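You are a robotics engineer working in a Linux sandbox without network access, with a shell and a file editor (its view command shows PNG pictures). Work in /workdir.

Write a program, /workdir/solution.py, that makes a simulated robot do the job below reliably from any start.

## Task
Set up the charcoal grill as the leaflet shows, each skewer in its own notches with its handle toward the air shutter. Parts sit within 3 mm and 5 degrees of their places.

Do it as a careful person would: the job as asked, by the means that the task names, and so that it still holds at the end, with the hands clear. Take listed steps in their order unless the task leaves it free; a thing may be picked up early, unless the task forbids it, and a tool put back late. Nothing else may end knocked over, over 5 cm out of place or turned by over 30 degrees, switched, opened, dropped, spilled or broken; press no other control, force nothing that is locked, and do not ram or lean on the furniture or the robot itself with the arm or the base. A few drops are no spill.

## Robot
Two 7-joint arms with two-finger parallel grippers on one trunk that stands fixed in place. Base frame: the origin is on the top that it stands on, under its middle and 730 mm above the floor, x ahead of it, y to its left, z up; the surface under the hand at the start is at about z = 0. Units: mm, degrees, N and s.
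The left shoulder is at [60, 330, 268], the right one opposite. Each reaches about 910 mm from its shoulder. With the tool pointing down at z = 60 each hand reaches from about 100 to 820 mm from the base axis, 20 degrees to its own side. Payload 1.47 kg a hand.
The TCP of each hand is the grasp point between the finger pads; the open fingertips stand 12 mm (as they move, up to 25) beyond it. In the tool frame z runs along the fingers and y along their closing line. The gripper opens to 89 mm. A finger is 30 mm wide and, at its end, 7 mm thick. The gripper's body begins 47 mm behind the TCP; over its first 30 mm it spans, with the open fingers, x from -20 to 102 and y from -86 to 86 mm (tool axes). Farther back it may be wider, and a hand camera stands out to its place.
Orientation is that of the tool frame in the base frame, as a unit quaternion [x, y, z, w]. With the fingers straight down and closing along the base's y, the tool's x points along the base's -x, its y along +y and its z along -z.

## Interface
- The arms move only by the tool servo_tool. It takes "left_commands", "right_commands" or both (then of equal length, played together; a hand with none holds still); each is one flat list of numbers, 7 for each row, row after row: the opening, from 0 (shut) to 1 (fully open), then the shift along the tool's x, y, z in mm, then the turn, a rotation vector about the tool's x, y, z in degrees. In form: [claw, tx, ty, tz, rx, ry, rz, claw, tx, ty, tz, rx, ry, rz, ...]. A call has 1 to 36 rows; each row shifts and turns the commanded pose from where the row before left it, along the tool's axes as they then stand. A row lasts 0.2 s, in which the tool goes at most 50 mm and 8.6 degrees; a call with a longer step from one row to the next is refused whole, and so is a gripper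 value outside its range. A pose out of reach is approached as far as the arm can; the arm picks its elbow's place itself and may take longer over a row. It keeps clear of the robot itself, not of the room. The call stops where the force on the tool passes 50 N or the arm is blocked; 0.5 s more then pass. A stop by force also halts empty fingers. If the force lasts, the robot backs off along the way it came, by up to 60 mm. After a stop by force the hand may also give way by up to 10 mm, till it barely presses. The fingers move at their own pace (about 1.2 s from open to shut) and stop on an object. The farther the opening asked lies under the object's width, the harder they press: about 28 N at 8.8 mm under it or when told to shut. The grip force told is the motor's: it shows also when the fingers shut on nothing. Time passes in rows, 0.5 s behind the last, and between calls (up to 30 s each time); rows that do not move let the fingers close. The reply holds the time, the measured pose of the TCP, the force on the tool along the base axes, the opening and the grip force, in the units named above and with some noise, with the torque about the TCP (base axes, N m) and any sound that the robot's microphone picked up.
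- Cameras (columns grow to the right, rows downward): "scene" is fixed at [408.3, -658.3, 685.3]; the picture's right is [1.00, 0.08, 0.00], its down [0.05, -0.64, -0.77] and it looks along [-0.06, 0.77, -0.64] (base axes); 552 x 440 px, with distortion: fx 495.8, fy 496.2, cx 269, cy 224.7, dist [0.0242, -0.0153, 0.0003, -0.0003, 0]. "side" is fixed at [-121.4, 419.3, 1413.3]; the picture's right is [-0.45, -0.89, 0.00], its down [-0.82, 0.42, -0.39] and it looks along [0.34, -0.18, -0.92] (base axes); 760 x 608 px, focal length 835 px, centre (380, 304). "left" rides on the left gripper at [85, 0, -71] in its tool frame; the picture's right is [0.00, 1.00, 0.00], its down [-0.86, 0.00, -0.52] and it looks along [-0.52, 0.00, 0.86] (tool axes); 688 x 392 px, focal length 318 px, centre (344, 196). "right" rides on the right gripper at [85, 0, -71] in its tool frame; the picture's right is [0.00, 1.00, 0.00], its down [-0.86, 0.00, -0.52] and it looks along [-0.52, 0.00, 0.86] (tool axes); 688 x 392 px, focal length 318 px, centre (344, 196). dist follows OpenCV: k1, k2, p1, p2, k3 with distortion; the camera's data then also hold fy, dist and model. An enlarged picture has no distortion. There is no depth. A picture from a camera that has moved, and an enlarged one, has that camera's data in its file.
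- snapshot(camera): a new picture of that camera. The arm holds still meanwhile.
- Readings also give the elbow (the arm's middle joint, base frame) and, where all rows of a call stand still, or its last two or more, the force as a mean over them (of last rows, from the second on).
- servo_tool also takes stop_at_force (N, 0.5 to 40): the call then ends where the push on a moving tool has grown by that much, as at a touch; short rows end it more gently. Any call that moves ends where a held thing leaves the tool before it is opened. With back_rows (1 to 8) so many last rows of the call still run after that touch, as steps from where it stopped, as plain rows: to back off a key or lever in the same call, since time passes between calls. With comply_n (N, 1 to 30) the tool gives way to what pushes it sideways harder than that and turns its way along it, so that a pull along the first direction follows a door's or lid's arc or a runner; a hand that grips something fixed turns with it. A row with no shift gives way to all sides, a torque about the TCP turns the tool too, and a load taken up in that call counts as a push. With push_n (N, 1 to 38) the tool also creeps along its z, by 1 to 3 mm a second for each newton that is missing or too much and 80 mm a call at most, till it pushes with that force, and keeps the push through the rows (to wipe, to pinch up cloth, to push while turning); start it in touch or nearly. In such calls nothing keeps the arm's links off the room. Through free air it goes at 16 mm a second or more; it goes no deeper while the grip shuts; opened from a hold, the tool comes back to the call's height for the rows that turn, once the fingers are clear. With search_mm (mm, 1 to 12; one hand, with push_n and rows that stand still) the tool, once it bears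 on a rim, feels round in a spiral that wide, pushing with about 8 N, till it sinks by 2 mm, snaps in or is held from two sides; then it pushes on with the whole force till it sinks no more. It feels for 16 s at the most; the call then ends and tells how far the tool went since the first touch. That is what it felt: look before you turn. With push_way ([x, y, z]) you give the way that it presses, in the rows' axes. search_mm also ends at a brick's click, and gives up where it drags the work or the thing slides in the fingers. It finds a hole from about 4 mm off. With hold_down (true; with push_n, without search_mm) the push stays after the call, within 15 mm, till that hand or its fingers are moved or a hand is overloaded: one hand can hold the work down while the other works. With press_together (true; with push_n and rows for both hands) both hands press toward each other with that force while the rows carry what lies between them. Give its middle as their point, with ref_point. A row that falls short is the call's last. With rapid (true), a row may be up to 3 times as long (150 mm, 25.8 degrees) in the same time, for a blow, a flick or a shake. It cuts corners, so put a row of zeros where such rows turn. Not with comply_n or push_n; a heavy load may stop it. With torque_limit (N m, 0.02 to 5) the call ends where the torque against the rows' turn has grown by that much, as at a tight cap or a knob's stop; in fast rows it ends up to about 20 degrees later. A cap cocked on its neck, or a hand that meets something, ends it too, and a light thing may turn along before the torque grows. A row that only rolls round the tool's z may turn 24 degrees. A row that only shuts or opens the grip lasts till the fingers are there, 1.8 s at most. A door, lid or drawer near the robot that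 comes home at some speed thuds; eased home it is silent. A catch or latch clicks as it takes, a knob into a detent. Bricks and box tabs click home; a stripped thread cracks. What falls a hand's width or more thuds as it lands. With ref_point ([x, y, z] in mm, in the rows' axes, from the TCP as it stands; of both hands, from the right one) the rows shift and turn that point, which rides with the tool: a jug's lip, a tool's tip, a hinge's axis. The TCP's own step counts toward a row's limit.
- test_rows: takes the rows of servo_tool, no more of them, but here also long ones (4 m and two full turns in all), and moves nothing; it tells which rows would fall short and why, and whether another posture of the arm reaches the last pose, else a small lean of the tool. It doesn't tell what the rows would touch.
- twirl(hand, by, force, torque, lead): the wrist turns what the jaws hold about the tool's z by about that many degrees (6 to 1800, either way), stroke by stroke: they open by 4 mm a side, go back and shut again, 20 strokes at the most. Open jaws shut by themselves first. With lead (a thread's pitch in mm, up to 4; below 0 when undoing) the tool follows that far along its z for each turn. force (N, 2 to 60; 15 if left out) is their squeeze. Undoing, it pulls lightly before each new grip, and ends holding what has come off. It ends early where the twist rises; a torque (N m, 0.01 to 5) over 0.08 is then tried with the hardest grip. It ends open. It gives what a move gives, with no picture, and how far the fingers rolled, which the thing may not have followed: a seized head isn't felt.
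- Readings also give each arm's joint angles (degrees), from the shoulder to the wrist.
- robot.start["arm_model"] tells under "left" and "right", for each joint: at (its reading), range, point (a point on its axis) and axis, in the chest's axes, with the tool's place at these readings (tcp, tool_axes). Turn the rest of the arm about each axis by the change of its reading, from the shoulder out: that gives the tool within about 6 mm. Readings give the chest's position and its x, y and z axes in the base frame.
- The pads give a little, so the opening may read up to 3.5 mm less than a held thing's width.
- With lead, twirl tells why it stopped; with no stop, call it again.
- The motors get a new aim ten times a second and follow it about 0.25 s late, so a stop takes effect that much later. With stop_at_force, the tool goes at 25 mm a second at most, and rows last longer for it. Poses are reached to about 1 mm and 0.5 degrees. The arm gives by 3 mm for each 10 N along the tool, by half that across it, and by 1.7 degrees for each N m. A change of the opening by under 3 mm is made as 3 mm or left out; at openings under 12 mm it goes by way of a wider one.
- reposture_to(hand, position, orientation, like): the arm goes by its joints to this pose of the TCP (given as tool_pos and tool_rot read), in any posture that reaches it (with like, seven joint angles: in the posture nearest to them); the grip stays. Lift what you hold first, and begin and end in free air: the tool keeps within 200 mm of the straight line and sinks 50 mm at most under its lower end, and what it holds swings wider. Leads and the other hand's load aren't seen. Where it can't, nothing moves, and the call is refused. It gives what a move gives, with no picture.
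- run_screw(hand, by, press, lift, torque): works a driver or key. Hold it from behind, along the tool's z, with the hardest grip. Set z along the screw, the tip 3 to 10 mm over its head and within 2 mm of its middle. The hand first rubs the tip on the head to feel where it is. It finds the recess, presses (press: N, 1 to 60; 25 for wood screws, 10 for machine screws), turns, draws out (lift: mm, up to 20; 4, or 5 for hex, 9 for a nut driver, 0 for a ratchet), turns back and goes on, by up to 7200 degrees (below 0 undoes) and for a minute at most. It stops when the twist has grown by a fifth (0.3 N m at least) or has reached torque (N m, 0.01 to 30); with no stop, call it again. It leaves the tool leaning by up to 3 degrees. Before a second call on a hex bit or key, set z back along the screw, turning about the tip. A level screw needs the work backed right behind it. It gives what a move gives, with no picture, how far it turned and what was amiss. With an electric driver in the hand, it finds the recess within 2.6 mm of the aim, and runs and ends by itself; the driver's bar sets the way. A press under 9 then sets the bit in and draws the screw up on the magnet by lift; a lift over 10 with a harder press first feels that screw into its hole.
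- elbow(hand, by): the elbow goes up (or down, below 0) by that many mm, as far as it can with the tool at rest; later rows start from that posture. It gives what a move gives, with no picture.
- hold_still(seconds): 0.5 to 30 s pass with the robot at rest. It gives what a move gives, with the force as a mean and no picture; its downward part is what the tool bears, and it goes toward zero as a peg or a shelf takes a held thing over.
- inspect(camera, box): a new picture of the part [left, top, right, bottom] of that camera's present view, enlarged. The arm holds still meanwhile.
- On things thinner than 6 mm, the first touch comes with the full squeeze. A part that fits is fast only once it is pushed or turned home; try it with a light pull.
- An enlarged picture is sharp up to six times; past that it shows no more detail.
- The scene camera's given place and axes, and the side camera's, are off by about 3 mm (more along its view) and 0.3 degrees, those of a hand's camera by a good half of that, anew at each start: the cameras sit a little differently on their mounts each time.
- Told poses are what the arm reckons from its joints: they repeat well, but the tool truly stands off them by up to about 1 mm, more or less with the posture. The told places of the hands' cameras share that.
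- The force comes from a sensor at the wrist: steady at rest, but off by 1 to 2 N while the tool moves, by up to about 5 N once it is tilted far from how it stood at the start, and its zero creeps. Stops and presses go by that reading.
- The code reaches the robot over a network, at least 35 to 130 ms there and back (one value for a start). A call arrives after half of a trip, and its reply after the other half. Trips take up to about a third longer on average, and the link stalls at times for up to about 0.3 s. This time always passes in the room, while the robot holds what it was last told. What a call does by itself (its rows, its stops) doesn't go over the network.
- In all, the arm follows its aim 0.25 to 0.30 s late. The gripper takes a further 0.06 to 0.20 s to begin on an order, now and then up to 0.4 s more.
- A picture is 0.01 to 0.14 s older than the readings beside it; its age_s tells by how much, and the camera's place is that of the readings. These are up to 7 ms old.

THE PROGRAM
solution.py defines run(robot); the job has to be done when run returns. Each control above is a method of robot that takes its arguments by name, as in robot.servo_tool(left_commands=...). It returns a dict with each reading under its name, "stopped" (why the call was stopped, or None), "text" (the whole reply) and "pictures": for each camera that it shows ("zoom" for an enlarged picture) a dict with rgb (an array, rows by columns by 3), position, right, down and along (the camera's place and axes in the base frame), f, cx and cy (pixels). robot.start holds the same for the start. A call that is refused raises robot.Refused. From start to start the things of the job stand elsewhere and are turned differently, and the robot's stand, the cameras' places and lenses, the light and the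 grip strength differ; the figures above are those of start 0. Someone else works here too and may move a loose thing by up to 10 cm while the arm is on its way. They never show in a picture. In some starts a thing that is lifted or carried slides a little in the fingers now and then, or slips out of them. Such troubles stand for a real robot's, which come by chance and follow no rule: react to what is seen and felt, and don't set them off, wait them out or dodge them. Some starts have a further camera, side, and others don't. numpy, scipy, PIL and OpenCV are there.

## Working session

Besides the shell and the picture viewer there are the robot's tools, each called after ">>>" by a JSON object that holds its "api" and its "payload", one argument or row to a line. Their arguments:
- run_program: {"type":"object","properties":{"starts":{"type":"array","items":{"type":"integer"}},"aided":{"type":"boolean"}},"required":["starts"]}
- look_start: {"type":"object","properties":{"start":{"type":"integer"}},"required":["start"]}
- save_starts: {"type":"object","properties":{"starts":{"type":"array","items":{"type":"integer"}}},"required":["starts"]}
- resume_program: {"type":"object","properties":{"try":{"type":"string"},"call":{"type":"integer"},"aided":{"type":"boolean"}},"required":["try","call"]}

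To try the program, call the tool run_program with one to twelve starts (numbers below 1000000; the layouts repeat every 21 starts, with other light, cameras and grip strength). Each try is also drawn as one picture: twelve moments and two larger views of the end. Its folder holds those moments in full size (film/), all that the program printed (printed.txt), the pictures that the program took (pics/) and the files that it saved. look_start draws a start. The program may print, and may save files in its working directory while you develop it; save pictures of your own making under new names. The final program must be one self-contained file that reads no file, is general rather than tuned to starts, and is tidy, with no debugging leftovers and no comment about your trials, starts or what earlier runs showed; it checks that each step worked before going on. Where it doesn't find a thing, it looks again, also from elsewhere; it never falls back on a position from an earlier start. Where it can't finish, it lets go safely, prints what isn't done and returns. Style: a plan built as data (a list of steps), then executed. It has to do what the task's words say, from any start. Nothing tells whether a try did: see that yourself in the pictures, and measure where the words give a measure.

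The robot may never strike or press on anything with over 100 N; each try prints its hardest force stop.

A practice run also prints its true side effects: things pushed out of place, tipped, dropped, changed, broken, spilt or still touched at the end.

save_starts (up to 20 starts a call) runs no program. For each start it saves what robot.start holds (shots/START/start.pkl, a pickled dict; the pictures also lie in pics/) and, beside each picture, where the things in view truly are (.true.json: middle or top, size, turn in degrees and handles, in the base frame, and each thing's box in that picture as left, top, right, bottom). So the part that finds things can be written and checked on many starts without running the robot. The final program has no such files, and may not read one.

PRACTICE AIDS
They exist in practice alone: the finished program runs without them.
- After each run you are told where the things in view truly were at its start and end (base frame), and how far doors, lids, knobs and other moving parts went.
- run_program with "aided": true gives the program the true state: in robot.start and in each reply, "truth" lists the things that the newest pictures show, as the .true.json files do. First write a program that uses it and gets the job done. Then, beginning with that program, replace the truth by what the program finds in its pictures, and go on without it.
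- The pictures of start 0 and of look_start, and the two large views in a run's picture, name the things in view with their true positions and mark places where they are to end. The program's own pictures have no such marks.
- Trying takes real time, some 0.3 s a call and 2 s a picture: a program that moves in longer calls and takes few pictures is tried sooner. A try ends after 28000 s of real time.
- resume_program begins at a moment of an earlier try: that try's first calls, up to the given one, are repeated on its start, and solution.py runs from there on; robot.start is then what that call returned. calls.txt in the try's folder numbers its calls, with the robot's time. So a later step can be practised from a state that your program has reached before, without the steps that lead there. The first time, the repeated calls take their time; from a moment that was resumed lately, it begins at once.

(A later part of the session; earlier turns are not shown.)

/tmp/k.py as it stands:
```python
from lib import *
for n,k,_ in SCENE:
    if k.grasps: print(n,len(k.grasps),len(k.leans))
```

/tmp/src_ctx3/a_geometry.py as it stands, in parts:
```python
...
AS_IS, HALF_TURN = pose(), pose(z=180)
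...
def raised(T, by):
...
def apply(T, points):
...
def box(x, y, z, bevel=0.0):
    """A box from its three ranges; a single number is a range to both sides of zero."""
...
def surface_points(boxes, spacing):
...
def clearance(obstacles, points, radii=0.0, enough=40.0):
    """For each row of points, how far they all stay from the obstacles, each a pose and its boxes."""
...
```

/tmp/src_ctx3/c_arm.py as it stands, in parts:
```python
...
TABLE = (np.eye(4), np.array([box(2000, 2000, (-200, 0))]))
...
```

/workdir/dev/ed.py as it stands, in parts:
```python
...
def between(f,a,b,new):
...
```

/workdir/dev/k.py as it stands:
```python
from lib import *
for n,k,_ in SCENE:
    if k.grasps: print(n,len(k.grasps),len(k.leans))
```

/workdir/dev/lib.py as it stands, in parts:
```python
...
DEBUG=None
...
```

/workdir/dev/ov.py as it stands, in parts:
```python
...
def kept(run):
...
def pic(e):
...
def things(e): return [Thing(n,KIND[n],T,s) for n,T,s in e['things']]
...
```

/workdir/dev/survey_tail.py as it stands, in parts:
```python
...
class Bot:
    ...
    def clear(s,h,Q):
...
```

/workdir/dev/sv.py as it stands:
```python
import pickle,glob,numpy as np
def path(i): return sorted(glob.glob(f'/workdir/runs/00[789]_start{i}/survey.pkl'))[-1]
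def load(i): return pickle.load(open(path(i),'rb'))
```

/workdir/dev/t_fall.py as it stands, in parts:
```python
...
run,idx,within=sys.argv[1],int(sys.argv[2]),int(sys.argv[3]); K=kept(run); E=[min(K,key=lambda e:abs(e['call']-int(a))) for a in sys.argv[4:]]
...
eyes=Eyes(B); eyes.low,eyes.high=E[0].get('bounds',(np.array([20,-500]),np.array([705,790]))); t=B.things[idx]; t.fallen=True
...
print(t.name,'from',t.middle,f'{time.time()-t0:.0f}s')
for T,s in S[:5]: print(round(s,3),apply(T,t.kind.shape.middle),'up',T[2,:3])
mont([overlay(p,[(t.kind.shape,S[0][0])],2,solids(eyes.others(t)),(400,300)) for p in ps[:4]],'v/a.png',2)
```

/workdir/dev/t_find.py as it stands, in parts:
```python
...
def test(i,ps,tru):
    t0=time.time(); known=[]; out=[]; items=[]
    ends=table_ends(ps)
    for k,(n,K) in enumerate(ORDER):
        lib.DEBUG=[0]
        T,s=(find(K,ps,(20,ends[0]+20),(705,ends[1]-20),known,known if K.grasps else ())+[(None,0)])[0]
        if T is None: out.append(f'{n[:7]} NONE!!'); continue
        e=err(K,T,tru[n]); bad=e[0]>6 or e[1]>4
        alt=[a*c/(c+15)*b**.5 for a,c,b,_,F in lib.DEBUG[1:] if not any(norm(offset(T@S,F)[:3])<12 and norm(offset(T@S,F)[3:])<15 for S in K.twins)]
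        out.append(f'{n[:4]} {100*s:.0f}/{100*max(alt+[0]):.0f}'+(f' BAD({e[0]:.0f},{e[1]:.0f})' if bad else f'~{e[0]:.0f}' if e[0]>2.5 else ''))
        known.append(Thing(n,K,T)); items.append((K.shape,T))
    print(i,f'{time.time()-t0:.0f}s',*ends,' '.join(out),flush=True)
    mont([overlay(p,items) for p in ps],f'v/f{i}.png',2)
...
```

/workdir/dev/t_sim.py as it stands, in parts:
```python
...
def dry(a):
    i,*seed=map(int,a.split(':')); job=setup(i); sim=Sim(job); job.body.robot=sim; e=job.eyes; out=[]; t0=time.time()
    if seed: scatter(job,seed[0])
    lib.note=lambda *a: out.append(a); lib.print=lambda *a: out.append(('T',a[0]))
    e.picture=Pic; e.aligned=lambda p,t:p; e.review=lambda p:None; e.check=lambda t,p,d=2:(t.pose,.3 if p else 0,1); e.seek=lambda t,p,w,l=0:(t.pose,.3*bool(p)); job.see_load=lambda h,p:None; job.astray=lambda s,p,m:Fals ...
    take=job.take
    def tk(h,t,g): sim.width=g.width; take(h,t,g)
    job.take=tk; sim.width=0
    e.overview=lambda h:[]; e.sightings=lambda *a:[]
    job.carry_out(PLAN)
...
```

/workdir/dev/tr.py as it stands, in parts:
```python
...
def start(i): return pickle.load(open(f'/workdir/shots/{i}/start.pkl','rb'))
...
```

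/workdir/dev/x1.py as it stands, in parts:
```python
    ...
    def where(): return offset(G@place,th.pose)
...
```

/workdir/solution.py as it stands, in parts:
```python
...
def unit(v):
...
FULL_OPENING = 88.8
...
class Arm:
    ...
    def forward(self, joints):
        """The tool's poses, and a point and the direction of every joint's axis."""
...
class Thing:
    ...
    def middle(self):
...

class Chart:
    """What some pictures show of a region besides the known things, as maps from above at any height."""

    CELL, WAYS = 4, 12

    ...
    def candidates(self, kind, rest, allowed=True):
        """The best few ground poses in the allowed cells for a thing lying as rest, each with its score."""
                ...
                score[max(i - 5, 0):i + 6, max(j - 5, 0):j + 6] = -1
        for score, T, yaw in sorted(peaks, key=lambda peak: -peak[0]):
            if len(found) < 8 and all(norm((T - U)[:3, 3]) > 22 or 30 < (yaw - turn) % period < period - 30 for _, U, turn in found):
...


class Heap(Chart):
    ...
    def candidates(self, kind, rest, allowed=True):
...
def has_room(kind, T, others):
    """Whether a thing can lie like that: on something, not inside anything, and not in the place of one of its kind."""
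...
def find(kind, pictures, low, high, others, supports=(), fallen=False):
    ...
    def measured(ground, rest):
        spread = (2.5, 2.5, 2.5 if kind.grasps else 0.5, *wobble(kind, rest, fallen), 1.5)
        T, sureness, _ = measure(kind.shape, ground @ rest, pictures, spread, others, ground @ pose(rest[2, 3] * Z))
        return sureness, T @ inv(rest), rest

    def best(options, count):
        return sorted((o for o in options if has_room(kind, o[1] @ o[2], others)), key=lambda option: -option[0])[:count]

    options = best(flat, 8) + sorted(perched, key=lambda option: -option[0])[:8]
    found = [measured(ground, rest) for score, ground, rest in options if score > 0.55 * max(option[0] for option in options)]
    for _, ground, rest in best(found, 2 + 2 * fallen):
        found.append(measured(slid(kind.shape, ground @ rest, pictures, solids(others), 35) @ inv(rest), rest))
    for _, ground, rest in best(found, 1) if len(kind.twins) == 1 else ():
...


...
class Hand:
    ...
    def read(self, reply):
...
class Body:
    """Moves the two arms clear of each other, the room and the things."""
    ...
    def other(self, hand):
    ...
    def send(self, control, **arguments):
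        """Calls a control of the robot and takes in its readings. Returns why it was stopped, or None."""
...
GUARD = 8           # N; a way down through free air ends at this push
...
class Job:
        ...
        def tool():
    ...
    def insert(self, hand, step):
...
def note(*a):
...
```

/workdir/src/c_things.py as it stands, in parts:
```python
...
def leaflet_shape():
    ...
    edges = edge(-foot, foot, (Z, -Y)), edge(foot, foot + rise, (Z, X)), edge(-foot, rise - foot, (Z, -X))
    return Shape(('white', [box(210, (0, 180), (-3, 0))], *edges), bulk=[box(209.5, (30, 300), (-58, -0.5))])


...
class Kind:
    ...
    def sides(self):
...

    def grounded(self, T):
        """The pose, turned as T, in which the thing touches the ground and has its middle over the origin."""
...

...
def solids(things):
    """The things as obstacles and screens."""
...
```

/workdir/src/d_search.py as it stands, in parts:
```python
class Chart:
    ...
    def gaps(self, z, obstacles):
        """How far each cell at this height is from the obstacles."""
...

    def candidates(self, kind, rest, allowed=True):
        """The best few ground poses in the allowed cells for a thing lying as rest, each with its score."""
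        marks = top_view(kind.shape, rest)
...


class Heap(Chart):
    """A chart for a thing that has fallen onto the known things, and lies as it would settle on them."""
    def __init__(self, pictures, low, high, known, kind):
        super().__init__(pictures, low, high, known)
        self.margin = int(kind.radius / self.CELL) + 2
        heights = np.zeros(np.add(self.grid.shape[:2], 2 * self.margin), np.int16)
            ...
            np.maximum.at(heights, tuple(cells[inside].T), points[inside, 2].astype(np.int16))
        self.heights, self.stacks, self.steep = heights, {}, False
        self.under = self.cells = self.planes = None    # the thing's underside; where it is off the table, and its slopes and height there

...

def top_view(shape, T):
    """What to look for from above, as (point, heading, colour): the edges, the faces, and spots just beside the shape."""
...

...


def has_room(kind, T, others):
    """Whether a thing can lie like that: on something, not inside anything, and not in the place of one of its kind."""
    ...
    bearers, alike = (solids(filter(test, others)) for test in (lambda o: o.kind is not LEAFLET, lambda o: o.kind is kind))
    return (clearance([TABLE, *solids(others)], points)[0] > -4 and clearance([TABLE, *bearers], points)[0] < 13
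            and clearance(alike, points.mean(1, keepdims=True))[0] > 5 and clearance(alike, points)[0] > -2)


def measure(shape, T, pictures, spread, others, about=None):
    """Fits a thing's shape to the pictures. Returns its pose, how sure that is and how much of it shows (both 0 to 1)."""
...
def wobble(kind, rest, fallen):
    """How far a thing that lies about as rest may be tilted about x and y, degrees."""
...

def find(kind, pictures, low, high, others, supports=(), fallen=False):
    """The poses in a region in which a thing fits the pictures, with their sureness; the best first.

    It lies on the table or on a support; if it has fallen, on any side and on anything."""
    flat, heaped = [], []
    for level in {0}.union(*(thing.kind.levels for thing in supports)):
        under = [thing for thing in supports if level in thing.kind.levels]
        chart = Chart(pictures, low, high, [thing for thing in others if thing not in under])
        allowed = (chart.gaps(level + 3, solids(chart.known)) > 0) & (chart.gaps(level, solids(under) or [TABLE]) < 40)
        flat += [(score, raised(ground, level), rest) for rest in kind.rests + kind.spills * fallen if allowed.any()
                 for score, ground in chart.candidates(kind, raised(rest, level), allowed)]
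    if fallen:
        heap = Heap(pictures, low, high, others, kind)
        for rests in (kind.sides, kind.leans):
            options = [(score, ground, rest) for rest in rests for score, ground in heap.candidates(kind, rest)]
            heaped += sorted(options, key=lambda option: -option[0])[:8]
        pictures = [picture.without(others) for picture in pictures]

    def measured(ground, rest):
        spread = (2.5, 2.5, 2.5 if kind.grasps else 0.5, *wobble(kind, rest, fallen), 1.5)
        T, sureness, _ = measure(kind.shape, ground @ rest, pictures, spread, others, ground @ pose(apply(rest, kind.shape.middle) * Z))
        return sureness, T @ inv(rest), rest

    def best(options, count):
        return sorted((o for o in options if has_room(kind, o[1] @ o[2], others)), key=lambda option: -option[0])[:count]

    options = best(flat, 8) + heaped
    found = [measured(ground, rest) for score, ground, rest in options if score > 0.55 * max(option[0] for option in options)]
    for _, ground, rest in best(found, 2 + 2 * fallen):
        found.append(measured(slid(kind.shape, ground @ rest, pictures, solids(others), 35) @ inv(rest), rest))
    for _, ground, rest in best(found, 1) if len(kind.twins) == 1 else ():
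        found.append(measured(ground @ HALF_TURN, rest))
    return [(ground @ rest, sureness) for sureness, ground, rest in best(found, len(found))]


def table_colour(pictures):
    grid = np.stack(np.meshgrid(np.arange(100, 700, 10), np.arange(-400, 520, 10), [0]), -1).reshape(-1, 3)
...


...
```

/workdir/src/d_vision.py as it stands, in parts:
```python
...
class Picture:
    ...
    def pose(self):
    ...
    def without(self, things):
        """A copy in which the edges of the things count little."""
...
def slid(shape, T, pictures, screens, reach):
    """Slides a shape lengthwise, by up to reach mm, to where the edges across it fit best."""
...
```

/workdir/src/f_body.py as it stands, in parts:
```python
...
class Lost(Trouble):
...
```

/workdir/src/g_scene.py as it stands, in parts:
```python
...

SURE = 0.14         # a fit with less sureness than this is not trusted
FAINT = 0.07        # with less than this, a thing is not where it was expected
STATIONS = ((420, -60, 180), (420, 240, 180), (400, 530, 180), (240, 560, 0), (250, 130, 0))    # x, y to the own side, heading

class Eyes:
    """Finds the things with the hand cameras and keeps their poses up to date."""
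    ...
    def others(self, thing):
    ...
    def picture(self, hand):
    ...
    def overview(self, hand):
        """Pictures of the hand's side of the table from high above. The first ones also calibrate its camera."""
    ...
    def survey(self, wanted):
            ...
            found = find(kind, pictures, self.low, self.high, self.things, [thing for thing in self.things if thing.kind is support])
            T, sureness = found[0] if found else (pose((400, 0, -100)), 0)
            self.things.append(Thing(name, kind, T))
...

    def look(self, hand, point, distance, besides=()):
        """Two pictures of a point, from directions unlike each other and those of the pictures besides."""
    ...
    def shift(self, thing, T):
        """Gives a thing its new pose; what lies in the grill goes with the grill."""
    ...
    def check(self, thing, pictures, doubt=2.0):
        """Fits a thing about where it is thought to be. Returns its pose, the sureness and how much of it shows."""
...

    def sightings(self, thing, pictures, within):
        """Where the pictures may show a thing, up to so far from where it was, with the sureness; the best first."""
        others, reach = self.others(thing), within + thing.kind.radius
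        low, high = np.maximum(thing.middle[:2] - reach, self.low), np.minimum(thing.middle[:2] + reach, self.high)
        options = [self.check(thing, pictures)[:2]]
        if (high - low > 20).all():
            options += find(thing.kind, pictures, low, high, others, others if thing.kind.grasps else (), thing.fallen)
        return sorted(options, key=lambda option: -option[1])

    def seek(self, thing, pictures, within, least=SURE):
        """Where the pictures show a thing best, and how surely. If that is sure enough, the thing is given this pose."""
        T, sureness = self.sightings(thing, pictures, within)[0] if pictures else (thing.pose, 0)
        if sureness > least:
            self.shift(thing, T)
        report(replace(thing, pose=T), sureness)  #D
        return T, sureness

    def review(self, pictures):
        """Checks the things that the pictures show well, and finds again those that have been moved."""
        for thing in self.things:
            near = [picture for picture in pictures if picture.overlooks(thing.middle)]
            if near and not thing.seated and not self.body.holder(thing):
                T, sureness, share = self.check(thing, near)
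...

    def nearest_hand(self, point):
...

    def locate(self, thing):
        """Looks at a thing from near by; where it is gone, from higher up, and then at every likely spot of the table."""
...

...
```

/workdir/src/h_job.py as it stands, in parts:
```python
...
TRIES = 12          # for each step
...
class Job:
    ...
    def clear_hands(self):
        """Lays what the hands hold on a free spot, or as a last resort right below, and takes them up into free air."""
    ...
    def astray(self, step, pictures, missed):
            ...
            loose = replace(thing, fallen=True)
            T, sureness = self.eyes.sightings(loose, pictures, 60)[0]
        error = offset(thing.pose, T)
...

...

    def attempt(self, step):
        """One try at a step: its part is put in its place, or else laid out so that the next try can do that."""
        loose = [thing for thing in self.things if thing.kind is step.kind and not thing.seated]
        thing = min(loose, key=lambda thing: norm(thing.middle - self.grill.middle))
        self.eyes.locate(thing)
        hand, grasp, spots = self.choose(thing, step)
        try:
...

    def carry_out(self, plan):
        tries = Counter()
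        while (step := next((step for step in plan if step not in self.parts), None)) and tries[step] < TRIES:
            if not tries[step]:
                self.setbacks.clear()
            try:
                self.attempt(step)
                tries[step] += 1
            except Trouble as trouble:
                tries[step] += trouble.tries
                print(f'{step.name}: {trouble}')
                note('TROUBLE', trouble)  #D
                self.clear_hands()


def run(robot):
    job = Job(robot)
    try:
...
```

```bash
cd /workdir; cat >> dev/t_rank.py <<'EOF'
print()
pw=[p.without(oth) for p in ps]; k=t.kind
rng=np.random.default_rng(1)
s,g,r=o[1]; pts=apply(r,k.shape.points); foot=pts[pts[:,2]<2].mean(0); mid=apply(r,k.shape.middle); w=wobble(k,r,True); print(w,foot,mid)
for name,piv,sp in (('mid',mid,(2.5,2.5,2.5,*w,1.5)),('mid wide',mid,(3.5,3.5,3.5,*(1.5*w),2)),('foot',foot,(3,3,1.5,*w,2)),('foot wide',foot,(4,4,1.5,*(1.5*w),2)),('half',(foot+mid)/2,(3,3,2,*(1.4*w),2))):
    out=[]
    for j in range(10):
        gg=g@pose([*rng.uniform(-2,2,2),0],z=rng.uniform(-2,2))
        U,su,_=measure(k.shape,gg@r,pw,sp,oth,gg@pose(piv)); out.append(su)
    print(name,np.array(out))
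EOF
dev/py dev/t_rank.py | tail -6
```

```text
3 0.212 [483.18  36.18  39.72] [ 0.    0.78 -0.62] 27 172 True
4 0.212 [491.18  24.18  21.32] [-0.62 -0.79  0.  ] 13 180 False
5 0.209 [567.18 240.18  21.76] [ 0.62 -0.79  0.  ] 240 85 False
53 0.158 [483.18  16.18  29.8 ] [ 0.89 -0.45  0.  ] 6 13 True

grill [257. 173.  -0.] 178; leaflet [531. 459.   5.] -92; rail holder [337. 491.   0.] 89; shutter stand [444.  15.   1.] 90; plate [276. -64.  -0.] 90; grate [155. 554.  -1.] 49; pepper skewer [220. -90.  24.] -156; chicken skewer [ 470. -233.   16.] 37; meatball skewer [ 243. -206.   15.] -89; rail [361. 493.   8.] 88; rail [451. 494.   1.] 89; charcoal stick [ 420. -105.   15.] 74; charcoal stick [512. 160.  16.] 59; Traceback (most recent call last):
  File "/workdir/dev/t_rank.py", line 20, in <module>
    s,g,r=o[1]; pts=apply(r,k.shape.points); foot=pts[pts[:,2]<2].mean(0); mid=apply(r,k.shape.middle); w=wobble(k,r,True); print(w,foot,mid)
          ~^^^
TypeError: 'Thing' object is not subscriptable
```

```bash
cd /workdir; sed -i '/^for o in oth: print/d' dev/t_rank.py; dev/py dev/t_rank.py | tail -6
```

```text
[3.31 6.53] [-23.84  -6.08   0.  ] [ 0.    0.   21.76]
mid [0.09 0.12 0.12 0.12 0.16 0.16 0.12 0.12 0.1  0.12]
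mid wide [0.19 0.19 0.19 0.19 0.12 0.19 0.14 0.19 0.19 0.12]
foot [0.12 0.12 0.12 0.14 0.12 0.12 0.12 0.12 0.12 0.12]
foot wide [0.14 0.13 0.12 0.19 0.2  0.12 0.19 0.12 0.14 0.19]
half [0.12 0.12 0.12 0.12 0.12 0.12 0.12 0.14 0.12 0.12]
```

```bash
cd /workdir; cat > /tmp/e3.py <<'EOF'
import sys; sys.path.insert(0,'/workdir/dev'); from ed import *
sub('search','''        spread = (2.5, 2.5, 2.5 if kind.grasps else 0.5, *wobble(kind, rest, fallen), 1.5)
''','''        spread = np.r_[2.5, 2.5, 2.5 if kind.grasps else 0.5, wobble(kind, rest, fallen), 1.5] * (1.4 if fallen else 1)
''')
sub('search','''    for _, ground, rest in best(found, 2 + 2 * fallen):
''','''    for _, ground, rest in best(found, 2 + fallen) + ranked(found)[:2 * fallen]:
''')
sub('search','''        return sorted((o for o in options if has_room(kind, o[1] @ o[2], others)), key=lambda option: -option[0])[:count]
''','''        return [option for option in ranked(options) if has_room(kind, option[1] @ option[2], others)][:count]
''')
sub('search','''            options = [(score, ground, rest) for rest in rests for score, ground in heap.candidates(kind, rest)]
            heaped += sorted(options, key=lambda option: -option[0])[:8]
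''','''            heaped += ranked((score, ground, rest) for rest in rests for score, ground in heap.candidates(kind, rest))[:8]
''')
sub('search','''in sorted(peaks, key=lambda peak: -peak[0]):''','''in ranked(peaks):''')
sub('search','''class Chart:''','''def ranked(options):
    """Options that begin with their score, the best first."""
    return sorted(options, key=lambda option: -option[0])


class Chart:''')
EOF
python3 /tmp/e3.py; dev/py dev/t_fall.py 032_start102 13 150 153 157 | head -4
cat > dev/drop.py <<'EOF'


# practice only: lets every part fall once or twice on its way, and logs the true poses (run aided)
import zlib
DROPS = Counter(); TRUE = {}
_call, _report, _keep, _run2 = Body.call, report, keep, _run
class Proxy:
    def __init__(s, robot): s._r = robot; s.start = robot.start; s.Refused = robot.Refused
    def __getattr__(s, n):
        def f(**k):
            r = getattr(s._r, n)(**k)
            if n == 'snapshot':
                STATE['truth'] = r.get('truth') or []
                for name in {t['name'] for t in STATE['truth']}: TRUE[name] = [t for t in STATE['truth'] if t['name'] == name]
            return r
        return f
def _run(robot):
    global RNG
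    RNG = np.random.default_rng(zlib.crc32(np.round(robot.start['left_tool_pos'], 1).tobytes() + robot.start['pictures']['scene']['rgb'].tobytes()) + SALT)
    _run2(Proxy(robot))
SALT, MOST = 0, 1
def call(self, control, **a):
    h = next((h for h in self.hands if h.load and (a.get('hand') == h.name or h.name + '_commands' in a)), None)
    if h and DROPS[h.load] < MOST and not self.other(h).load and (control == 'reposture_to' and RNG.random() < .5 or a.get('stop_at_force') == GUARD and RNG.random() < .6):
        DROPS[h.load] += 1; v = np.zeros(3)
        if control == 'reposture_to':
            q = h.joints + RNG.random() ** 1.5 * (np.array(a['like']) - h.joints); T = h.arm.forward(q)[0][0]
            with suppress(self.robot.Refused): self.send(control, hand=h.name, position=T[:3, 3].tolist(), like=q.tolist(), orientation=Rotation.from_matrix(T[:3, :3]).as_quat().tolist())
            v = h.tool[:3, :3].T @ (unit((np.array(a['position']) - h.tool[:3, 3]) * [1, 1, 0]) * RNG.uniform(0, 22))
        w = min(h.opening + 8, FULL_OPENING) / FULL_OPENING; turn = RNG.normal(size=3) * 2
        note('DROP', h.load.name, h.load.middle.round(), norm(v))
        self.send('servo_tool', **{h.name + '_commands': [w, *v, *turn] * 3 + [w, 0, 0, 0, 0, 0, 0] * 3 + [h.asked / FULL_OPENING, 0, 0, 0, 0, 0, 0]})
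        return _call(self, 'hold_still', seconds=0.5)
    return _call(self, control, **a)
Body.call = call
def report(thing, sureness):
    key = thing.name.split()[0] if 'holder' not in thing.name else 'holder'
    ts = [t for n, l in TRUE.items() for t in l if key in n and ('holder' in n) == ('holder' in thing.name) and ('stand' in n) == ('stand' in thing.name)]
    t = min(ts, key=lambda t: norm(t['centre'] - thing.middle), default=None)
    note('seen', thing.name, thing.middle.round(), 'up', thing.pose[2, :3], sureness, '| true', t and (t['centre'], t['yaw'], t.get('tilt')), t and round(norm(t['centre'] - thing.middle)))
def keep(eyes, hand, picture):
    _keep(eyes, hand, picture)
    with open('truth.pkl', 'ab') as f: pickle.dump((STATE['calls'], STATE['truth'], [t.fallen for t in eyes.things]), f)
EOF
cat dev/build.py; python3 dev/build.py dev/drop.py; python3 -c "import ast;ast.parse(open('solution.py').read())"; python3 -c "
import json;print(json.dumps(json.load(open('/workdir/start0/pics/000_scene.true.json')))[:500])" 2>&1 | cut -c1-500; ls shots/0 shots/0/pics
```

```text
air shutter from [506.92   7.59  15.71] 18s
0.129 [488.6   26.39  22.73] up [-0.76 -0.65  0.03]
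0.122 [488.67  26.07  22.44] up [-0.76 -0.65  0.04]
0.088 [489.54  33.16  29.52] up [0.65 0.75 0.16]
import sys,re
parts=['a_geometry','b_shapes','c_arm','c_things','d_vision','d_search','f_body','g_scene','h_job']
s=''.join(open(f'/workdir/src/{p}.py').read() for p in parts)
if 'final' in sys.argv:
    s=''.join(l for l in s.splitlines(True) if not l.rstrip().endswith('#D'))
else:
    s+=open('/workdir/dev/hooks.py').read()
    for a in sys.argv[1:]: s+='\n'+open(a).read()
compile(s,'solution.py','exec'); open('/workdir/solution.py','w').write(s); print(len(s.splitlines()),'lines')
1929 lines
Traceback (most recent call last):
  File "<string>", line 2, in <module>
    import json;print(json.dumps(json.load(open('/workdir/start0/pics/000_scene.true.json')))[:500])
                                           ~~~~^^^^^^^^^^^^^^^^^^^^^^^^^^^^^^^^^^^^^^^^^^^^
FileNotFoundError: [Errno 2] No such file or directory: '/workdir/start0/pics/000_scene.true.json'
shots/0:
pics
start.pkl

shots/0/pics:
000_left.json
000_left.png
000_left.true.json
000_right.json
000_right.png
000_right.true.json
000_scene.json
000_scene.png
000_scene.true.json
000_side.json
000_side.png
000_side.true.json
```

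```bash
cd /workdir; cat > /tmp/e4.py <<'EOF'
import sys; sys.path.insert(0,'/workdir/dev'); from ed import *
between('things','''        """How it may stand against something''','''                if all(norm(T[2, :3]''','''        """How it may stand against something, steeply tilted from its flattest side."""
        leans, side = [], self.sides[-1]
        for axis, way in itertools.product((0,) if self.round else (0, 1), (1, -1)):
            length = np.ptp(apply(side, self.shape.points)[:, 1 - axis])
            for tilt in np.arange(38, 91 if self.round else 160, np.clip(1100 / length, 12, 20)):
                T = pose((0, 0, 0), *np.roll((way * tilt, 0), axis)) @ side
''')
EOF
python3 /tmp/e4.py; dev/py dev/k.py | tr '\n' ';'; echo; cat > dev/t_rank.py <<'EOF'
from ov import *
import lib
K=kept('032_start102'); at=lambda c:min(K,key=lambda e:abs(e['call']-c))
class B: things=things(at(147))
eyes=Eyes(B); eyes.low,eyes.high=at(147)['bounds']; t=B.things[13]; t.fallen=True; oth=eyes.others(t)
ps=[pic(at(153)),pic(at(157))]; lib.DEBUG=[0]; t0=time.time()
S=eyes.sightings(t,ps,150); print(time.time()-t0)
for a,c,b,_,F in sorted(lib.DEBUG[1:],key=lambda d:-d[0]*d[1]/(d[1]+15)*d[2]**.5)[:7]:
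    P=apply(F,t.kind.shape.faces)[None]; print(round(a*c/(c+15)*b**.5,3),apply(F,t.kind.shape.middle),F[2,:3],clearance([TABLE],P),clearance(solids(oth),P),has_room(t.kind,F,oth))
EOF
dev/py dev/t_rank.py
```

```text
grate 20 22;pepper skewer 100 10;chicken skewer 100 10;meatball skewer 100 10;rail 130 20;rail 130 20;charcoal stick 50 4;charcoal stick 50 4;air shutter 125 37;
23.876842498779297
0.196 [486.94  13.89  22.63] [-0.76  0.65 -0.  ] [0.12] [-6.03] False
0.183 [486.16  25.66  25.73] [ 0.76  0.65 -0.01] [2.61] [-4.95] False
0.178 [486.22  25.8   25.19] [ 0.76  0.65 -0.01] [1.98] [-4.81] False
0.172 [486.47  26.37  22.17] [0.76 0.65 0.02] [-1.5] [-4.01] False
0.171 [486.46  26.14  22.78] [0.76 0.65 0.01] [-0.69] [-4.28] False
0.134 [489.96  13.55  22.17] [-0.67  0.75  0.01] [2.32] [-2.99] True
0.122 [490.11  13.24  22.58] [ 0.62 -0.79  0.  ] [2.37] [-4.74] False
```

```bash
cd /workdir; cat > /tmp/e5.py <<'EOF'
import sys; sys.path.insert(0,'/workdir/dev'); from ed import *
sub('search','def has_room(kind, T, others):','def has_room(kind, T, others, slack=4):')
sub('search','''    return (clearance([TABLE, *solids(others)], points)[0] > -4 and clearance([TABLE, *bearers], points)[0] < 13
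            and clearance(alike''','''    return (clearance([TABLE], points)[0] > -4 and clearance(solids(others), points)[0] > -slack
            and clearance([TABLE, *bearers], points)[0] < 13
            and clearance(alike''')
sub('search','has_room(kind, option[1] @ option[2], others)]','has_room(kind, option[1] @ option[2], others, 8 if fallen else 4)]')
EOF
python3 /tmp/e5.py; dev/py dev/t_fall.py 032_start102 13 150 153 157 | head -3;  dev/py dev/t_fall.py 032_start102 13 40 147 150 | head -3; python3 dev/build.py dev/drop.py; cut -c1-600 shots/0/pics/000_left.true.json | tr -d ' \n' | cut -c1-400
```

```text
air shutter from [506.92   7.59  15.71] 21s
0.196 [486.94  13.89  22.63] up [-0.76  0.65 -0.  ]
0.183 [486.16  25.66  25.73] up [ 0.76  0.65 -0.01]
air shutter from [506.92   7.59  15.71] 10s
0.305 [486.48  25.01  25.89] up [ 0.76  0.65 -0.01]
0.303 [486.44  25.19  25.91] up [ 0.76  0.65 -0.  ]
1930 lines
{"time_s":0.0,"things":[{"name":"claytablegrill","centre":[278.0,135.0,62.0],"size":[300.0,172.0,123.0],"yaw":-97.0,"tilt":0,"foot_top_z":[0.0,123.0],"box":[169,0,495,108]},{"name":"ironfiregrate","centre":[267.0,525.0,16.0],"size":[230.0,95.0,32.0],"yaw":117.0,"tilt":0,"foot_top_z":[0.0,32.0],"box":[571,0,688,80]},{"name":"airshutter","centre":[613.0,-119.0,4.0],"size":[64.0,26.0,92.0],"yaw":-63.
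```

>>> {"api": "run_program", "payload": {
  "starts": [21,22],
  "aided": true
}}

```text
start 21: the program ran to its end; ended at 456 s after 239 calls; force stops 0; side effects: none; picture: runs/033_start21/film.png
truly, at the start (base frame, mm): clay table grill middle [277.0, 135.0, 62.0], turned -97.0 degrees; iron fire grate middle [267.0, 525.0, 16.0], turned 117.0 degrees; air shutter middle [613.0, -119.0, 4.0], turned -63.0 degrees; notched rail middle [402.0, 452.0, 20.0], turned -89.0 degrees; charcoal stick middle [558.0, 72.0, 13.0], turned -92.0 degrees; notched rail middle [450.0, 453.0, 20.0], turned -89.0 degrees; charcoal stick middle [467.0, -201.0, 13.0], turned -40.0 degrees; chicken skewer middle [147.0, -68.0, 16.0], turned -98.0 degrees; pepper skewer middle [224.0, -196.0, 21.0], turned 22.0 degrees; meatball skewer middle [458.0, 62.0, 13.0], turned -35.0 degrees; shutter stand middle [445.0, -85.0, 20.0], turned -90.0 degrees; skewer plate middle [249.0, -155.0, 5.0], turned -99.0 degrees; rail holder middle [426.0, 453.0, 9.0], turned -89.0 degrees
truly, at the end (base frame, mm): clay table grill middle [277.0, 135.0, 62.0], turned -97.0 degrees; iron fire grate middle [295.0, 157.0, 130.0], turned 87.0 degrees; air shutter middle [200.0, 144.0, 60.0], turned -97.0 degrees; notched rail middle [402.0, 452.0, 20.0], turned -89.0 degrees; charcoal stick middle [558.0, 72.0, 13.0], turned -92.0 degrees; notched rail middle [450.0, 453.0, 20.0], turned -89.0 degrees; charcoal stick middle [467.0, -201.0, 13.0], turned -40.0 degrees; chicken skewer middle [147.0, -68.0, 16.0], turned -98.0 degrees; pepper skewer middle [224.0, -196.0, 21.0], turned 22.0 degrees; meatball skewer middle [458.0, 62.0, 13.0], turned -35.0 degrees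; skewer plate middle [249.0, -155.0, 5.0], turned -99.0 degrees; shutter stand middle [445.0, -85.0, 20.0], turned -90.0 degrees; rail holder middle [426.0, 453.0, 9.0], turned -89.0 degrees
air shutter into its guides: the air shutter slipped out of the fingers
grate onto the ledges: the grate slipped out of the fingers
ind, rest))[:8]
                                                                                  ~~~~~~~~~~~~~~~^^^^^^^^^^^^
  File "solution.py", line 958, in candidates
    return super().candidates(kind, rest, allowed)
           ~~~~~~~~~~~~~~~~~~^^^^^^^^^^^^^^^^^^^^^
  File "solution.py", line 880, in candidates
    score = self.scores(marks, yaw) * allowed
            ~~~~~~~~~~~^^^^^^^^^^^^
  File "solution.py", line 942, in scores
    below = np.array([self.heights[i:i + rows, j:j + columns] for i, j in corners])
ValueError: setting an array element with a sequence. The requested array has an inhomogeneous shape after 1 dimensions. The detected shape was (90,) + inhomogeneous part.

start 22: the program ran to its end; ended at 537 s after 214 calls; force stops 0; side effects: none; picture: runs/033_start22/film.png
truly, at the start (base frame, mm): clay table grill middle [324.0, 239.0, 62.0], turned -97.0 degrees; iron fire grate middle [82.0, 538.0, 16.0], turned 112.0 degrees; air shutter middle [544.0, 183.0, 4.0], turned 26.0 degrees; notched rail middle [343.0, 572.0, 20.0], turned -97.0 degrees; charcoal stick middle [349.0, -217.0, 13.0], turned -86.0 degrees; notched rail middle [390.0, 566.0, 20.0], turned -97.0 degrees; charcoal stick middle [442.0, -72.0, 13.0], turned 157.0 degrees; chicken skewer middle [190.0, -92.0, 21.0], turned -106.0 degrees; pepper skewer middle [187.0, -230.0, 17.0], turned 23.0 degrees; meatball skewer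 middle [205.0, 1.0, 21.0], turned -116.0 degrees; shutter stand middle [445.0, 15.0, 20.0], turned -90.0 degrees; skewer plate middle [204.0, -96.0, 5.0], turned -106.0 degrees
truly, at the end (base frame, mm): clay table grill middle [324.0, 239.0, 62.0], turned -97.0 degrees; iron fire grate middle [82.0, 538.0, 16.0], turned 112.0 degrees; air shutter middle [673.0, 132.0, 4.0], turned -44.0 degrees; notched rail middle [343.0, 572.0, 20.0], turned -97.0 degrees; charcoal stick middle [349.0, -217.0, 13.0], turned -86.0 degrees; notched rail middle [390.0, 566.0, 20.0], turned -97.0 degrees; charcoal stick middle [442.0, -72.0, 13.0], turned 157.0 degrees; chicken skewer middle [190.0, -92.0, 21.0], turned -106.0 degrees; pepper skewer middle [187.0, -230.0, 17.0], turned 23.0 degrees; meatball skewer middle [205.0, 1.0, 21.0], turned -116.0 degrees; leaflet middle [607.0, 492.0, 133.0], turned -88.0 degrees; shutter stand middle [445.0, 15.0, 20.0], turned -90.0 degrees; rail holder middle [366.0, 569.0, 9.0], turned -97.0 degrees
air shutter into its guides: the air shutter slipped out of the fingers
air shutter into its guides: no hand can get at the air shutter or at its place
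air shutter into its guides: no hand can get at the air shutter or at its place
air shutter into its guides: no hand can get at the air shutter or at its place
air shutter into its guides: no hand can get at the air shutter or at its place
air shutter into its guides: no hand can get at the air shutter or at its place
air shutter into its guides: no hand can get at the air shutter or at its place
air shutter into its guides: no hand can get at the air shutter or at its place
air shutter into its guides: no hand can get at the air shutter or at its place
air shutter into its guides: no hand can get at the air shutter or at its place
air shutter into its guides: no hand can get at the air shutter or at its place
air shutter into its guides: no hand can get at the air shutter or at its place
Not done: air shutter into its guides; grate onto the ledges; first charcoal stick onto the grate; second charcoal stick onto the grate; back rail into its brackets; front rail into its brackets; chicken skewer into the left notches; pepper skewer into the middle notches; meatball skewer into the right notches
```

```bash
cd /workdir; grep -A6 DROP runs/033_start22/log.txt | cut -c1-170; grep -A8 DROP runs/033_start21/log.txt | cut -c1-170 | head -12; c=$(grep -A2 TROUBLE runs/033_start22/log.txt | grep seen | head -1 | sed 's/\[\([0-9]*\) .*/\1/'); dev/py dev/ov.py 033_start22 $((c-3)) $c; cat dev/t_plan.py | head -30
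```

```text
[98 188s] DROP air shutter [526. 188. 187.] 2.49
[102 194s] squeeze [20.7, 21.1] 0.0
[102 194s] TROUBLE the air shutter slipped out of the fingers
[119 221s] seen air shutter [527. 334.  27.] up [-0.96  0.29  0.04] 0.21 | true ([673.0, 132.0, 4.0], -44.0, 73) 250
[119 221s] TROUBLE no hand can get at the air shutter or at its place
[126 241s] seen air shutter [528. 335.  29.] up [-0.95  0.31  0.05] 0.14 | true ([673.0, 132.0, 4.0], -44.0, 73) 251
[133 263s] seen air shutter [527. 334.  27.] up [-0.97  0.24  0.02] 0.22 | true ([673.0, 132.0, 4.0], -44.0, 73) 250
[103 204s] DROP air shutter [ 608. -115.  178.] 6.04
[107 211s] squeeze [19.9, 20.6] 0.0
[107 211s] TROUBLE the air shutter slipped out of the fingers
[127 244s] seen air shutter [ 546. -108.   15.] up [-0.01  0.96  0.29] 0.39 | true ([548.0, -104.0, 4.0], -35.0, 73) 12
[127 244s] choose air shutter left 0 0 cost inf pick [11. 10.] put [0.5 0.5]
[127 244s] stage right 35 [ 478.   -333.89    1.4 ] 20.64
[130 258s] from above [ 0.32  0.79 -0.69  0.   -0.03 -0.01]
[134 266s] before grasp [ 0.07  0.3   0.03 -0.27  0.13 -0.12] 0.38
[136 269s] at grasp [-0.63  0.04  0.4  -0.24  0.12  0.01]
--
[225 436s] DROP grate [302. 171. 164.] 16.72
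[229 442s] squeeze [22.5, 22.9] 0.0
from t_find import *
class Fake:
    class Refused(Exception): pass
    def __init__(s,d): s.start=d['start']
KN=pickle.load(open('dev/known.pkl','rb'))
def setup(i):
    job=Job(Fake(sv.load(i))); job.things+=[Thing(n,dict(ORDER)[n],T) for n,T in KN[i]]
    left=488 if i==16 else 790; job.eyes.low,job.eyes.high=np.array([20,left-1290]),np.array([730,left])
    job.body.walls=surroundings(left-1300,left); job.body.keep_off=[LOW_AIR]
    return job
def why(job,th,T):
    b=job.body
    for h in b.hands:
        rows=[]
        for k,g in enumerate(th.kind.grasps):
            q,st=h.arm.solve(T@g.tool); o=b.other(h)
            if st[0]==np.inf: continue
            obs={'table':[TABLE],'trunk':[TRUNK],'col':[h.arm.column,o.arm.column],'wall':b.walls,**{t.name:solids([t]) for t in job.things if t is not th}}
            P,r=hand_points(round(g.opening)); _,B,s=h.arm.link_spheres(q)
            f={n:clearance(ob,apply((T@g.tool)[None],P),r)[0] for n,ob in obs.items()}; l={n:clearance(ob,B,s)[0] for n,ob in obs.items() if n!='col'}
            ff,ll,_=b.gaps(h,q,g.opening,b.parking(o),[th])
            rows.append((-min(ff[0],ll[0]),h.name,k,st.round(1),ff.round(),ll.round(),{n:round(float(v)) for n,v in f.items() if v<2},{n:round(float(v)) for n,v in l.items() if v<0}))
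        for r in sorted(rows,key=lambda r:r[0])[:2]: print('    ',*r[1:])
for i in map(int,sys.argv[1:]) if __name__=='__main__' else ():
    job=setup(i)
    out=[]; lib.note=lambda *a: out.append(a); t0=time.time(); s=f'{i:2d} '
    for step in PLAN:
        th=next(t for t in job.things if t.kind is step.kind and not t.seated)
        try:
            for k in range(3):
```

View /workdir/v/a.png

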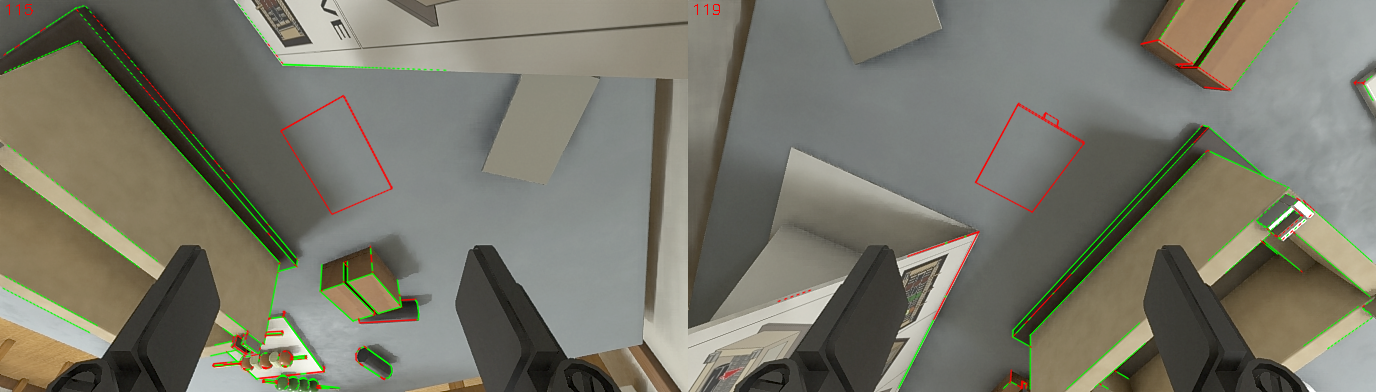

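```bash
cd /workdir; sed -i 's/^for T,s in S\[:5\]: print(round(s,3),/for T,s in S[:5]: print(round(s,3),round(colour_match(t.kind.shape,T,ps,solids(eyes.others(t)))[1],2),/' dev/t_fall.py; dev/py dev/t_fall.py 033_start22 13 40 115 119; python3 - <<'EOF'
import pickle
f=open('/workdir/runs/033_start22/kept.pkl','rb')
try:
    while True: print(pickle.load(f)['call'],end=' ')
except EOFError: pass
EOF
```

```text
air shutter from [514.61 182.33  15.71] 10s
0.212 0.61 [526.8  333.68  27.4 ] up [-0.96  0.29  0.04]
0.153 0.5 [535.9  311.81  49.6 ] up [-0.17  0.34 -0.92]
0.153 0.5 [535.9  311.81  49.6 ] up [-0.17  0.34 -0.92]
0.147 0.44 [535.72 311.87  49.15] up [-0.16  0.35 -0.92]
0.096 0.57 [527.58 317.67  27.93] up [-0.96  0.29  0.02]
10 14 18 22 26 35 39 43 47 51 60 63 66 69 82 86 96 115 119 122 126 129 133 136 139 142 146 149 153 156 159 162 166 169 173 176 180 183 186 189 192 196 199 202 205 210 214 
```

View /workdir/v/a.png

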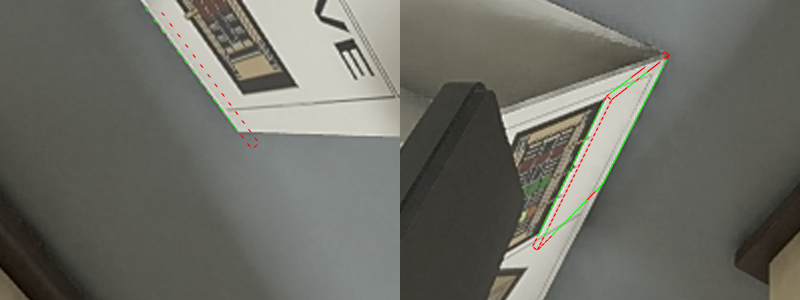

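```bash
cd /workdir; cat > /tmp/e6.py <<'EOF'
import sys; sys.path.insert(0,'/workdir/dev'); from ed import *
sub('things','bulk=[box(209.5, (30, 300), (-58, -0.5))]','bulk=[box(209.5, (1, 300), (-58, -0.5))]')
sub('search','self.margin = int(kind.radius / self.CELL) + 2','self.margin = int(2 * kind.radius / self.CELL)')
between('search','def find(kind','def table_colour','''def find(kind, pictures, low, high, others, supports=(), fallen=False):
    """The poses in a region in which a thing fits the pictures, each after its sureness; the best first.

    It lies on the table or on a support; if it has fallen, on any side and on anything, or it leans on something."""
    def possible(options):
        return [option for option in ranked(options) if has_room(kind, option[1] @ option[2], others, 8 if fallen else 4)]

    def measured(ground, rest):
        spread = np.r_[2.5, 2.5, 2.5 if kind.grasps else 0.5, wobble(kind, rest, fallen), 1.5] * (1.4 if fallen else 1)
        T, sureness, _ = measure(kind.shape, ground @ rest, pictures, spread, others, ground @ pose(apply(rest, kind.shape.middle) * Z))
        return sureness, T @ inv(rest), rest

    def refined(options):
        found = [measured(ground, rest) for score, ground, rest in options if score > 0.55 * max(option[0] for option in options)]
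        for _, ground, rest in possible(found)[:2 + fallen] + ranked(found)[:2 * fallen]:
            found.append(measured(slid(kind.shape, ground @ rest, pictures, solids(others), 35) @ inv(rest), rest))
        for _, ground, rest in possible(found)[:len(kind.twins) == 1]:
            found.append(measured(ground @ HALF_TURN, rest))
        return [(sureness, ground @ rest) for sureness, ground, rest in possible(found)]

    flat = []
    for level in {0}.union(*(thing.kind.levels for thing in supports)):
        under = [thing for thing in supports if level in thing.kind.levels]
        chart = Chart(pictures, low, high, [thing for thing in others if thing not in under])
        allowed = (chart.gaps(level + 3, solids(chart.known)) > 0) & (chart.gaps(level, solids(under) or [TABLE]) < 40)
        flat += [(score, raised(ground, level), rest) for rest in kind.rests + kind.spills * fallen if allowed.any()
                 for score, ground in chart.candidates(kind, raised(rest, level), allowed)]
    if not fallen:
        return refined(possible(flat)[:8])
    heap = Heap(pictures, low, high, others, kind)
    found = refined(possible(flat)[:8] + heap.likeliest(kind.sides))
    return found if found and found[0][0] > 1.5 * SURE else ranked(found + refined(heap.likeliest(kind.leans)))


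''')
between('search','''    def candidates(self, kind, rest, allowed=True):
        points = apply(rest''','def top_view','''    def likeliest(self, rests):
        """The best few ways for the thing to lie as one of the rests, each as score, ground pose and rest."""
        options = []
        for rest in rests:
            points = apply(rest, surface_points(self.kind.shape.boxes, 3))
            points = points[np.argsort(points[:, 2])]
            spacing = math.sqrt(np.ptp(points[:, :2], axis=0).prod() / 70)
            self.under = points[np.unique(points[:, :2] // spacing, axis=0, return_index=True)[1]]
            self.steep = self.kind.tilt(rest) > 30
            options += [(score, ground, rest) for score, ground in self.candidates(self.kind, rest)]
        return ranked(options)[:8]


''')
sub('search','self.heights, self.stacks, self.steep = heights, {}, False','self.kind, self.heights, self.stacks, self.steep = kind, heights, {}, False')
sub('search','''def ranked(options):''','''# ---------------------------------------------------------------- searching

SURE = 0.14         # a fit with less sureness than this is not trusted
FAINT = 0.07        # with less than this, a thing is not where it was expected


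def ranked(options):''')
sub('scene','''SURE = 0.14         # a fit with less sureness than this is not trusted
FAINT = 0.07        # with less than this, a thing is not where it was expected
''','')
sub('things','''    def grounded(self, T):''','''    def tilt(self, T):
        """By how many degrees a pose is off lying on the nearest side."""
        return math.degrees(math.acos(min(max(T[2, :3] @ (side @ twin)[2, :3] for side in self.sides for twin in self.twins), 1)))

    def grounded(self, T):''')
sub('scene','T, sureness = found[0] if found else (pose((400, 0, -100)), 0)','sureness, T = found[0] if found else (0, pose((400, 0, -100)))')
between('scene','    def sightings(self','    def review(','''    def sightings(self, thing, pictures, within):
        """Where the pictures may show a thing, up to so far from where it was, each pose after its sureness; the best first.

        A fallen thing is not readily believed to lie along the edges of others, or to stand tilted."""
        kind, others, reach = thing.kind, self.others(thing), within + thing.kind.radius
        low, high = np.maximum(thing.middle[:2] - reach, self.low), np.minimum(thing.middle[:2] + reach, self.high)
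        if thing.fallen:
            pictures = [picture.without(others) for picture in pictures]
        options = [self.check(thing, pictures)[1::-1]] if pictures else [(0, thing.pose)]
        if pictures and (high - low > 20).all():
            options += find(kind, pictures, low, high, others, others if kind.grasps else (), thing.fallen)
        return ranked((sureness * np.interp(kind.tilt(T), (15, 45), (1, 0.6)), T) for sureness, T in options)

    def seek(self, thing, pictures, within, least):
        """How surely the pictures show a thing at best, and where. If that is sure enough, the thing is given this pose."""
        sureness, T = self.sightings(thing, pictures, within)[0]
        if sureness > least:
            self.shift(thing, T)
        report(replace(thing, pose=T), sureness)  #D
        return sureness, T

''')
between('scene','    def locate(self',None,'''    def locate(self, thing, enough=SURE):
        """Looks at a thing from near by. Until that is sure enough, it looks at the likely spots round about and all over the table."""
        last, middle, glimpses, tried = thing.pose, thing.middle, [], []

        def shows():
            pictures = self.look(self.nearest_hand(thing.middle), thing.middle, 290)
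            glimpses.append(self.seek(thing, pictures, 40, enough))
            if glimpses[-1][0] > enough:
                self.review(pictures)
            return glimpses[-1][0] > enough

        def shows_among(sightings, most):
            for _, T in sightings:
                if len(tried) < most and all(norm(T[:3, 3] - point) > 50 for point in tried):
                    tried.append(T[:3, 3])
                    self.shift(thing, T)
                    if shows():
                        return True
            return False

        if shows():
            return
        thing.fallen = bool(thing.kind.grasps)
        if shows_among([s for s in self.sightings(thing, self.look(self.nearest_hand(middle), middle, 400), 220) if s[0] > FAINT], 2):
            return
        pictures = [picture for hand in self.body.hands if not hand.load for picture in self.overview(hand)]
        self.review(pictures)
        if shows_among(self.sightings(thing, pictures, 2000), len(tried) + 3):
            return
        sureness, T = ranked(glimpses)[0]
        self.shift(thing, T if sureness > 1.3 * FAINT else last)
        if sureness <= 1.3 * FAINT:
            raise Lost(f'the {thing.name} is not to be seen')
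''')
sub('job','''            T, sureness = self.eyes.sightings(loose, pictures, 60)[0]''','''            sureness, T = self.eyes.sightings(loose, pictures, 60)[0]''')
sub('job','''    def attempt(self, step):
        """One try at a step: its part is put in its place, or else laid out so that the next try can do that."""''','''    def attempt(self, step, failures):
        """One try at a step: its part is put in its place, or else laid out so that the next try can do that."""''')
sub('job','''        self.eyes.locate(thing)
        hand, grasp, spots''','''        self.eyes.locate(thing, SURE * (1 + failures % 3 // 2))
        hand, grasp, spots''')
between('job','    def carry_out(self','def run(robot)','''    def carry_out(self, plan):
        tries, failures = Counter(), 0
        while (step := next((step for step in plan if step not in self.parts), None)) and tries[step] < TRIES:
            if not tries[step]:
                self.setbacks.clear()
            try:
                self.attempt(step, failures)
                tries[step], failures = tries[step] + 1, 0
            except Trouble as trouble:
                tries[step], failures = tries[step] + trouble.tries, failures + 1
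                print(f'{step.name}: {trouble}')
                note('TROUBLE', trouble)  #D
                self.clear_hands()


''')
sub('job','''    def attempt(self, step, failures):
        """One try at a step: its part is put in its place, or else laid out so that the next try can do that."""''','''    def attempt(self, step, wary):
        """One try at a step: its part is put in its place, or else laid out so that the next try can do that.

        A wary try takes only a very plain sight for the part, short of searching the whole table."""''')
sub('job','SURE * (1 + failures % 3 // 2))','2 * SURE if wary else SURE)')
sub('job','self.attempt(step, failures)','self.attempt(step, wary=failures % 3 == 2)')
sub('dev/t_find.py',"T,s=(find(K,ps,(20,ends[0]+20),(705,ends[1]-20),known,known if K.grasps else ())+[(None,0)])[0]","s,T=(find(K,ps,(20,ends[0]+20),(705,ends[1]-20),known,known if K.grasps else ())+[(0,None)])[0]")
sub('dev/t_fall.py','for T,s in S[:5]','for s,T in S[:4]'); sub('dev/t_fall.py','S[0][0])]','S[0][1])]')
sub('dev/t_sim.py','(t.pose,.3*bool(p))','(.3*bool(p),t.pose)')
EOF
python3 /tmp/e6.py; (dev/py dev/t_fall.py 033_start22 13 220 115 119;  dev/py dev/t_fall.py 033_start22 13 40 115 119; dev/py dev/t_fall.py 032_start102 13 40 147 150 ) > /tmp/s1.txt 2>&1 & dev/py dev/t_find.py 0 5; wait; cat /tmp/s1.txt; dev/py dev/t_sim.py 0 11:103
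```

```text
0 38s -512.0 788.0 clay 31/17 leaf 40/9 rail 22/9 shut 35/12 skew 40/11 iron 33/19 pepp 23/16~3 chic 20/15~5 meat 34/19 notc 27/25 notc 25/15 char 36/35 char 35/17 air  29/12
5 37s -412.0 888.0 clay 27/17 leaf 39/7 rail 40/16 shut 37/12 skew 39/13 iron 31/23~5 pepp 26/15 chic 26/16 meat 25/15~3 notc 23/23 notc 23/20 char 41/33 char 33/17 air  20/10
air shutter from [514.61 182.33  15.71] 7s
0.311 0.97 [670.87 129.5   17.82] up [0.   0.95 0.32]
0.311 0.97 [670.87 129.5   17.82] up [0.   0.95 0.32]
0.306 0.97 [670.83 129.44  17.75] up [0.   0.95 0.32]
0.193 0.94 [266.81 -51.46  29.99] up [0.07 0.9  0.44]
air shutter from [514.61 182.33  15.71] 12s
0.119 0.29 [624.45 331.13  20.36] up [-0.06  0.96  0.28]
0.054 0.51 [625.81 309.09  14.87] up [0.05 0.96 0.26]
0.054 0.51 [625.81 309.09  14.87] up [0.05 0.96 0.26]
0.047 0.55 [625.78 307.19  15.63] up [0.01 0.96 0.28]
air shutter from [506.92   7.59  15.71] 13s
0.183 0.97 [486.48  25.01  25.89] up [ 0.76  0.65 -0.01]
0.182 0.97 [486.44  25.19  25.91] up [ 0.76  0.65 -0.  ]
0.181 0.97 [486.41  25.19  25.89] up [ 0.76  0.65 -0.01]
0.181 0.97 [486.41  25.19  25.89] up [ 0.76  0.65 -0.01]
0 done 9 calls 293 staged [] {} [] 16s
11:103 done 9 calls 420 staged ['air ', 'notc'] {} [np.float64(1.6), np.float64(0.5), np.float64(0.4)] 24s
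```

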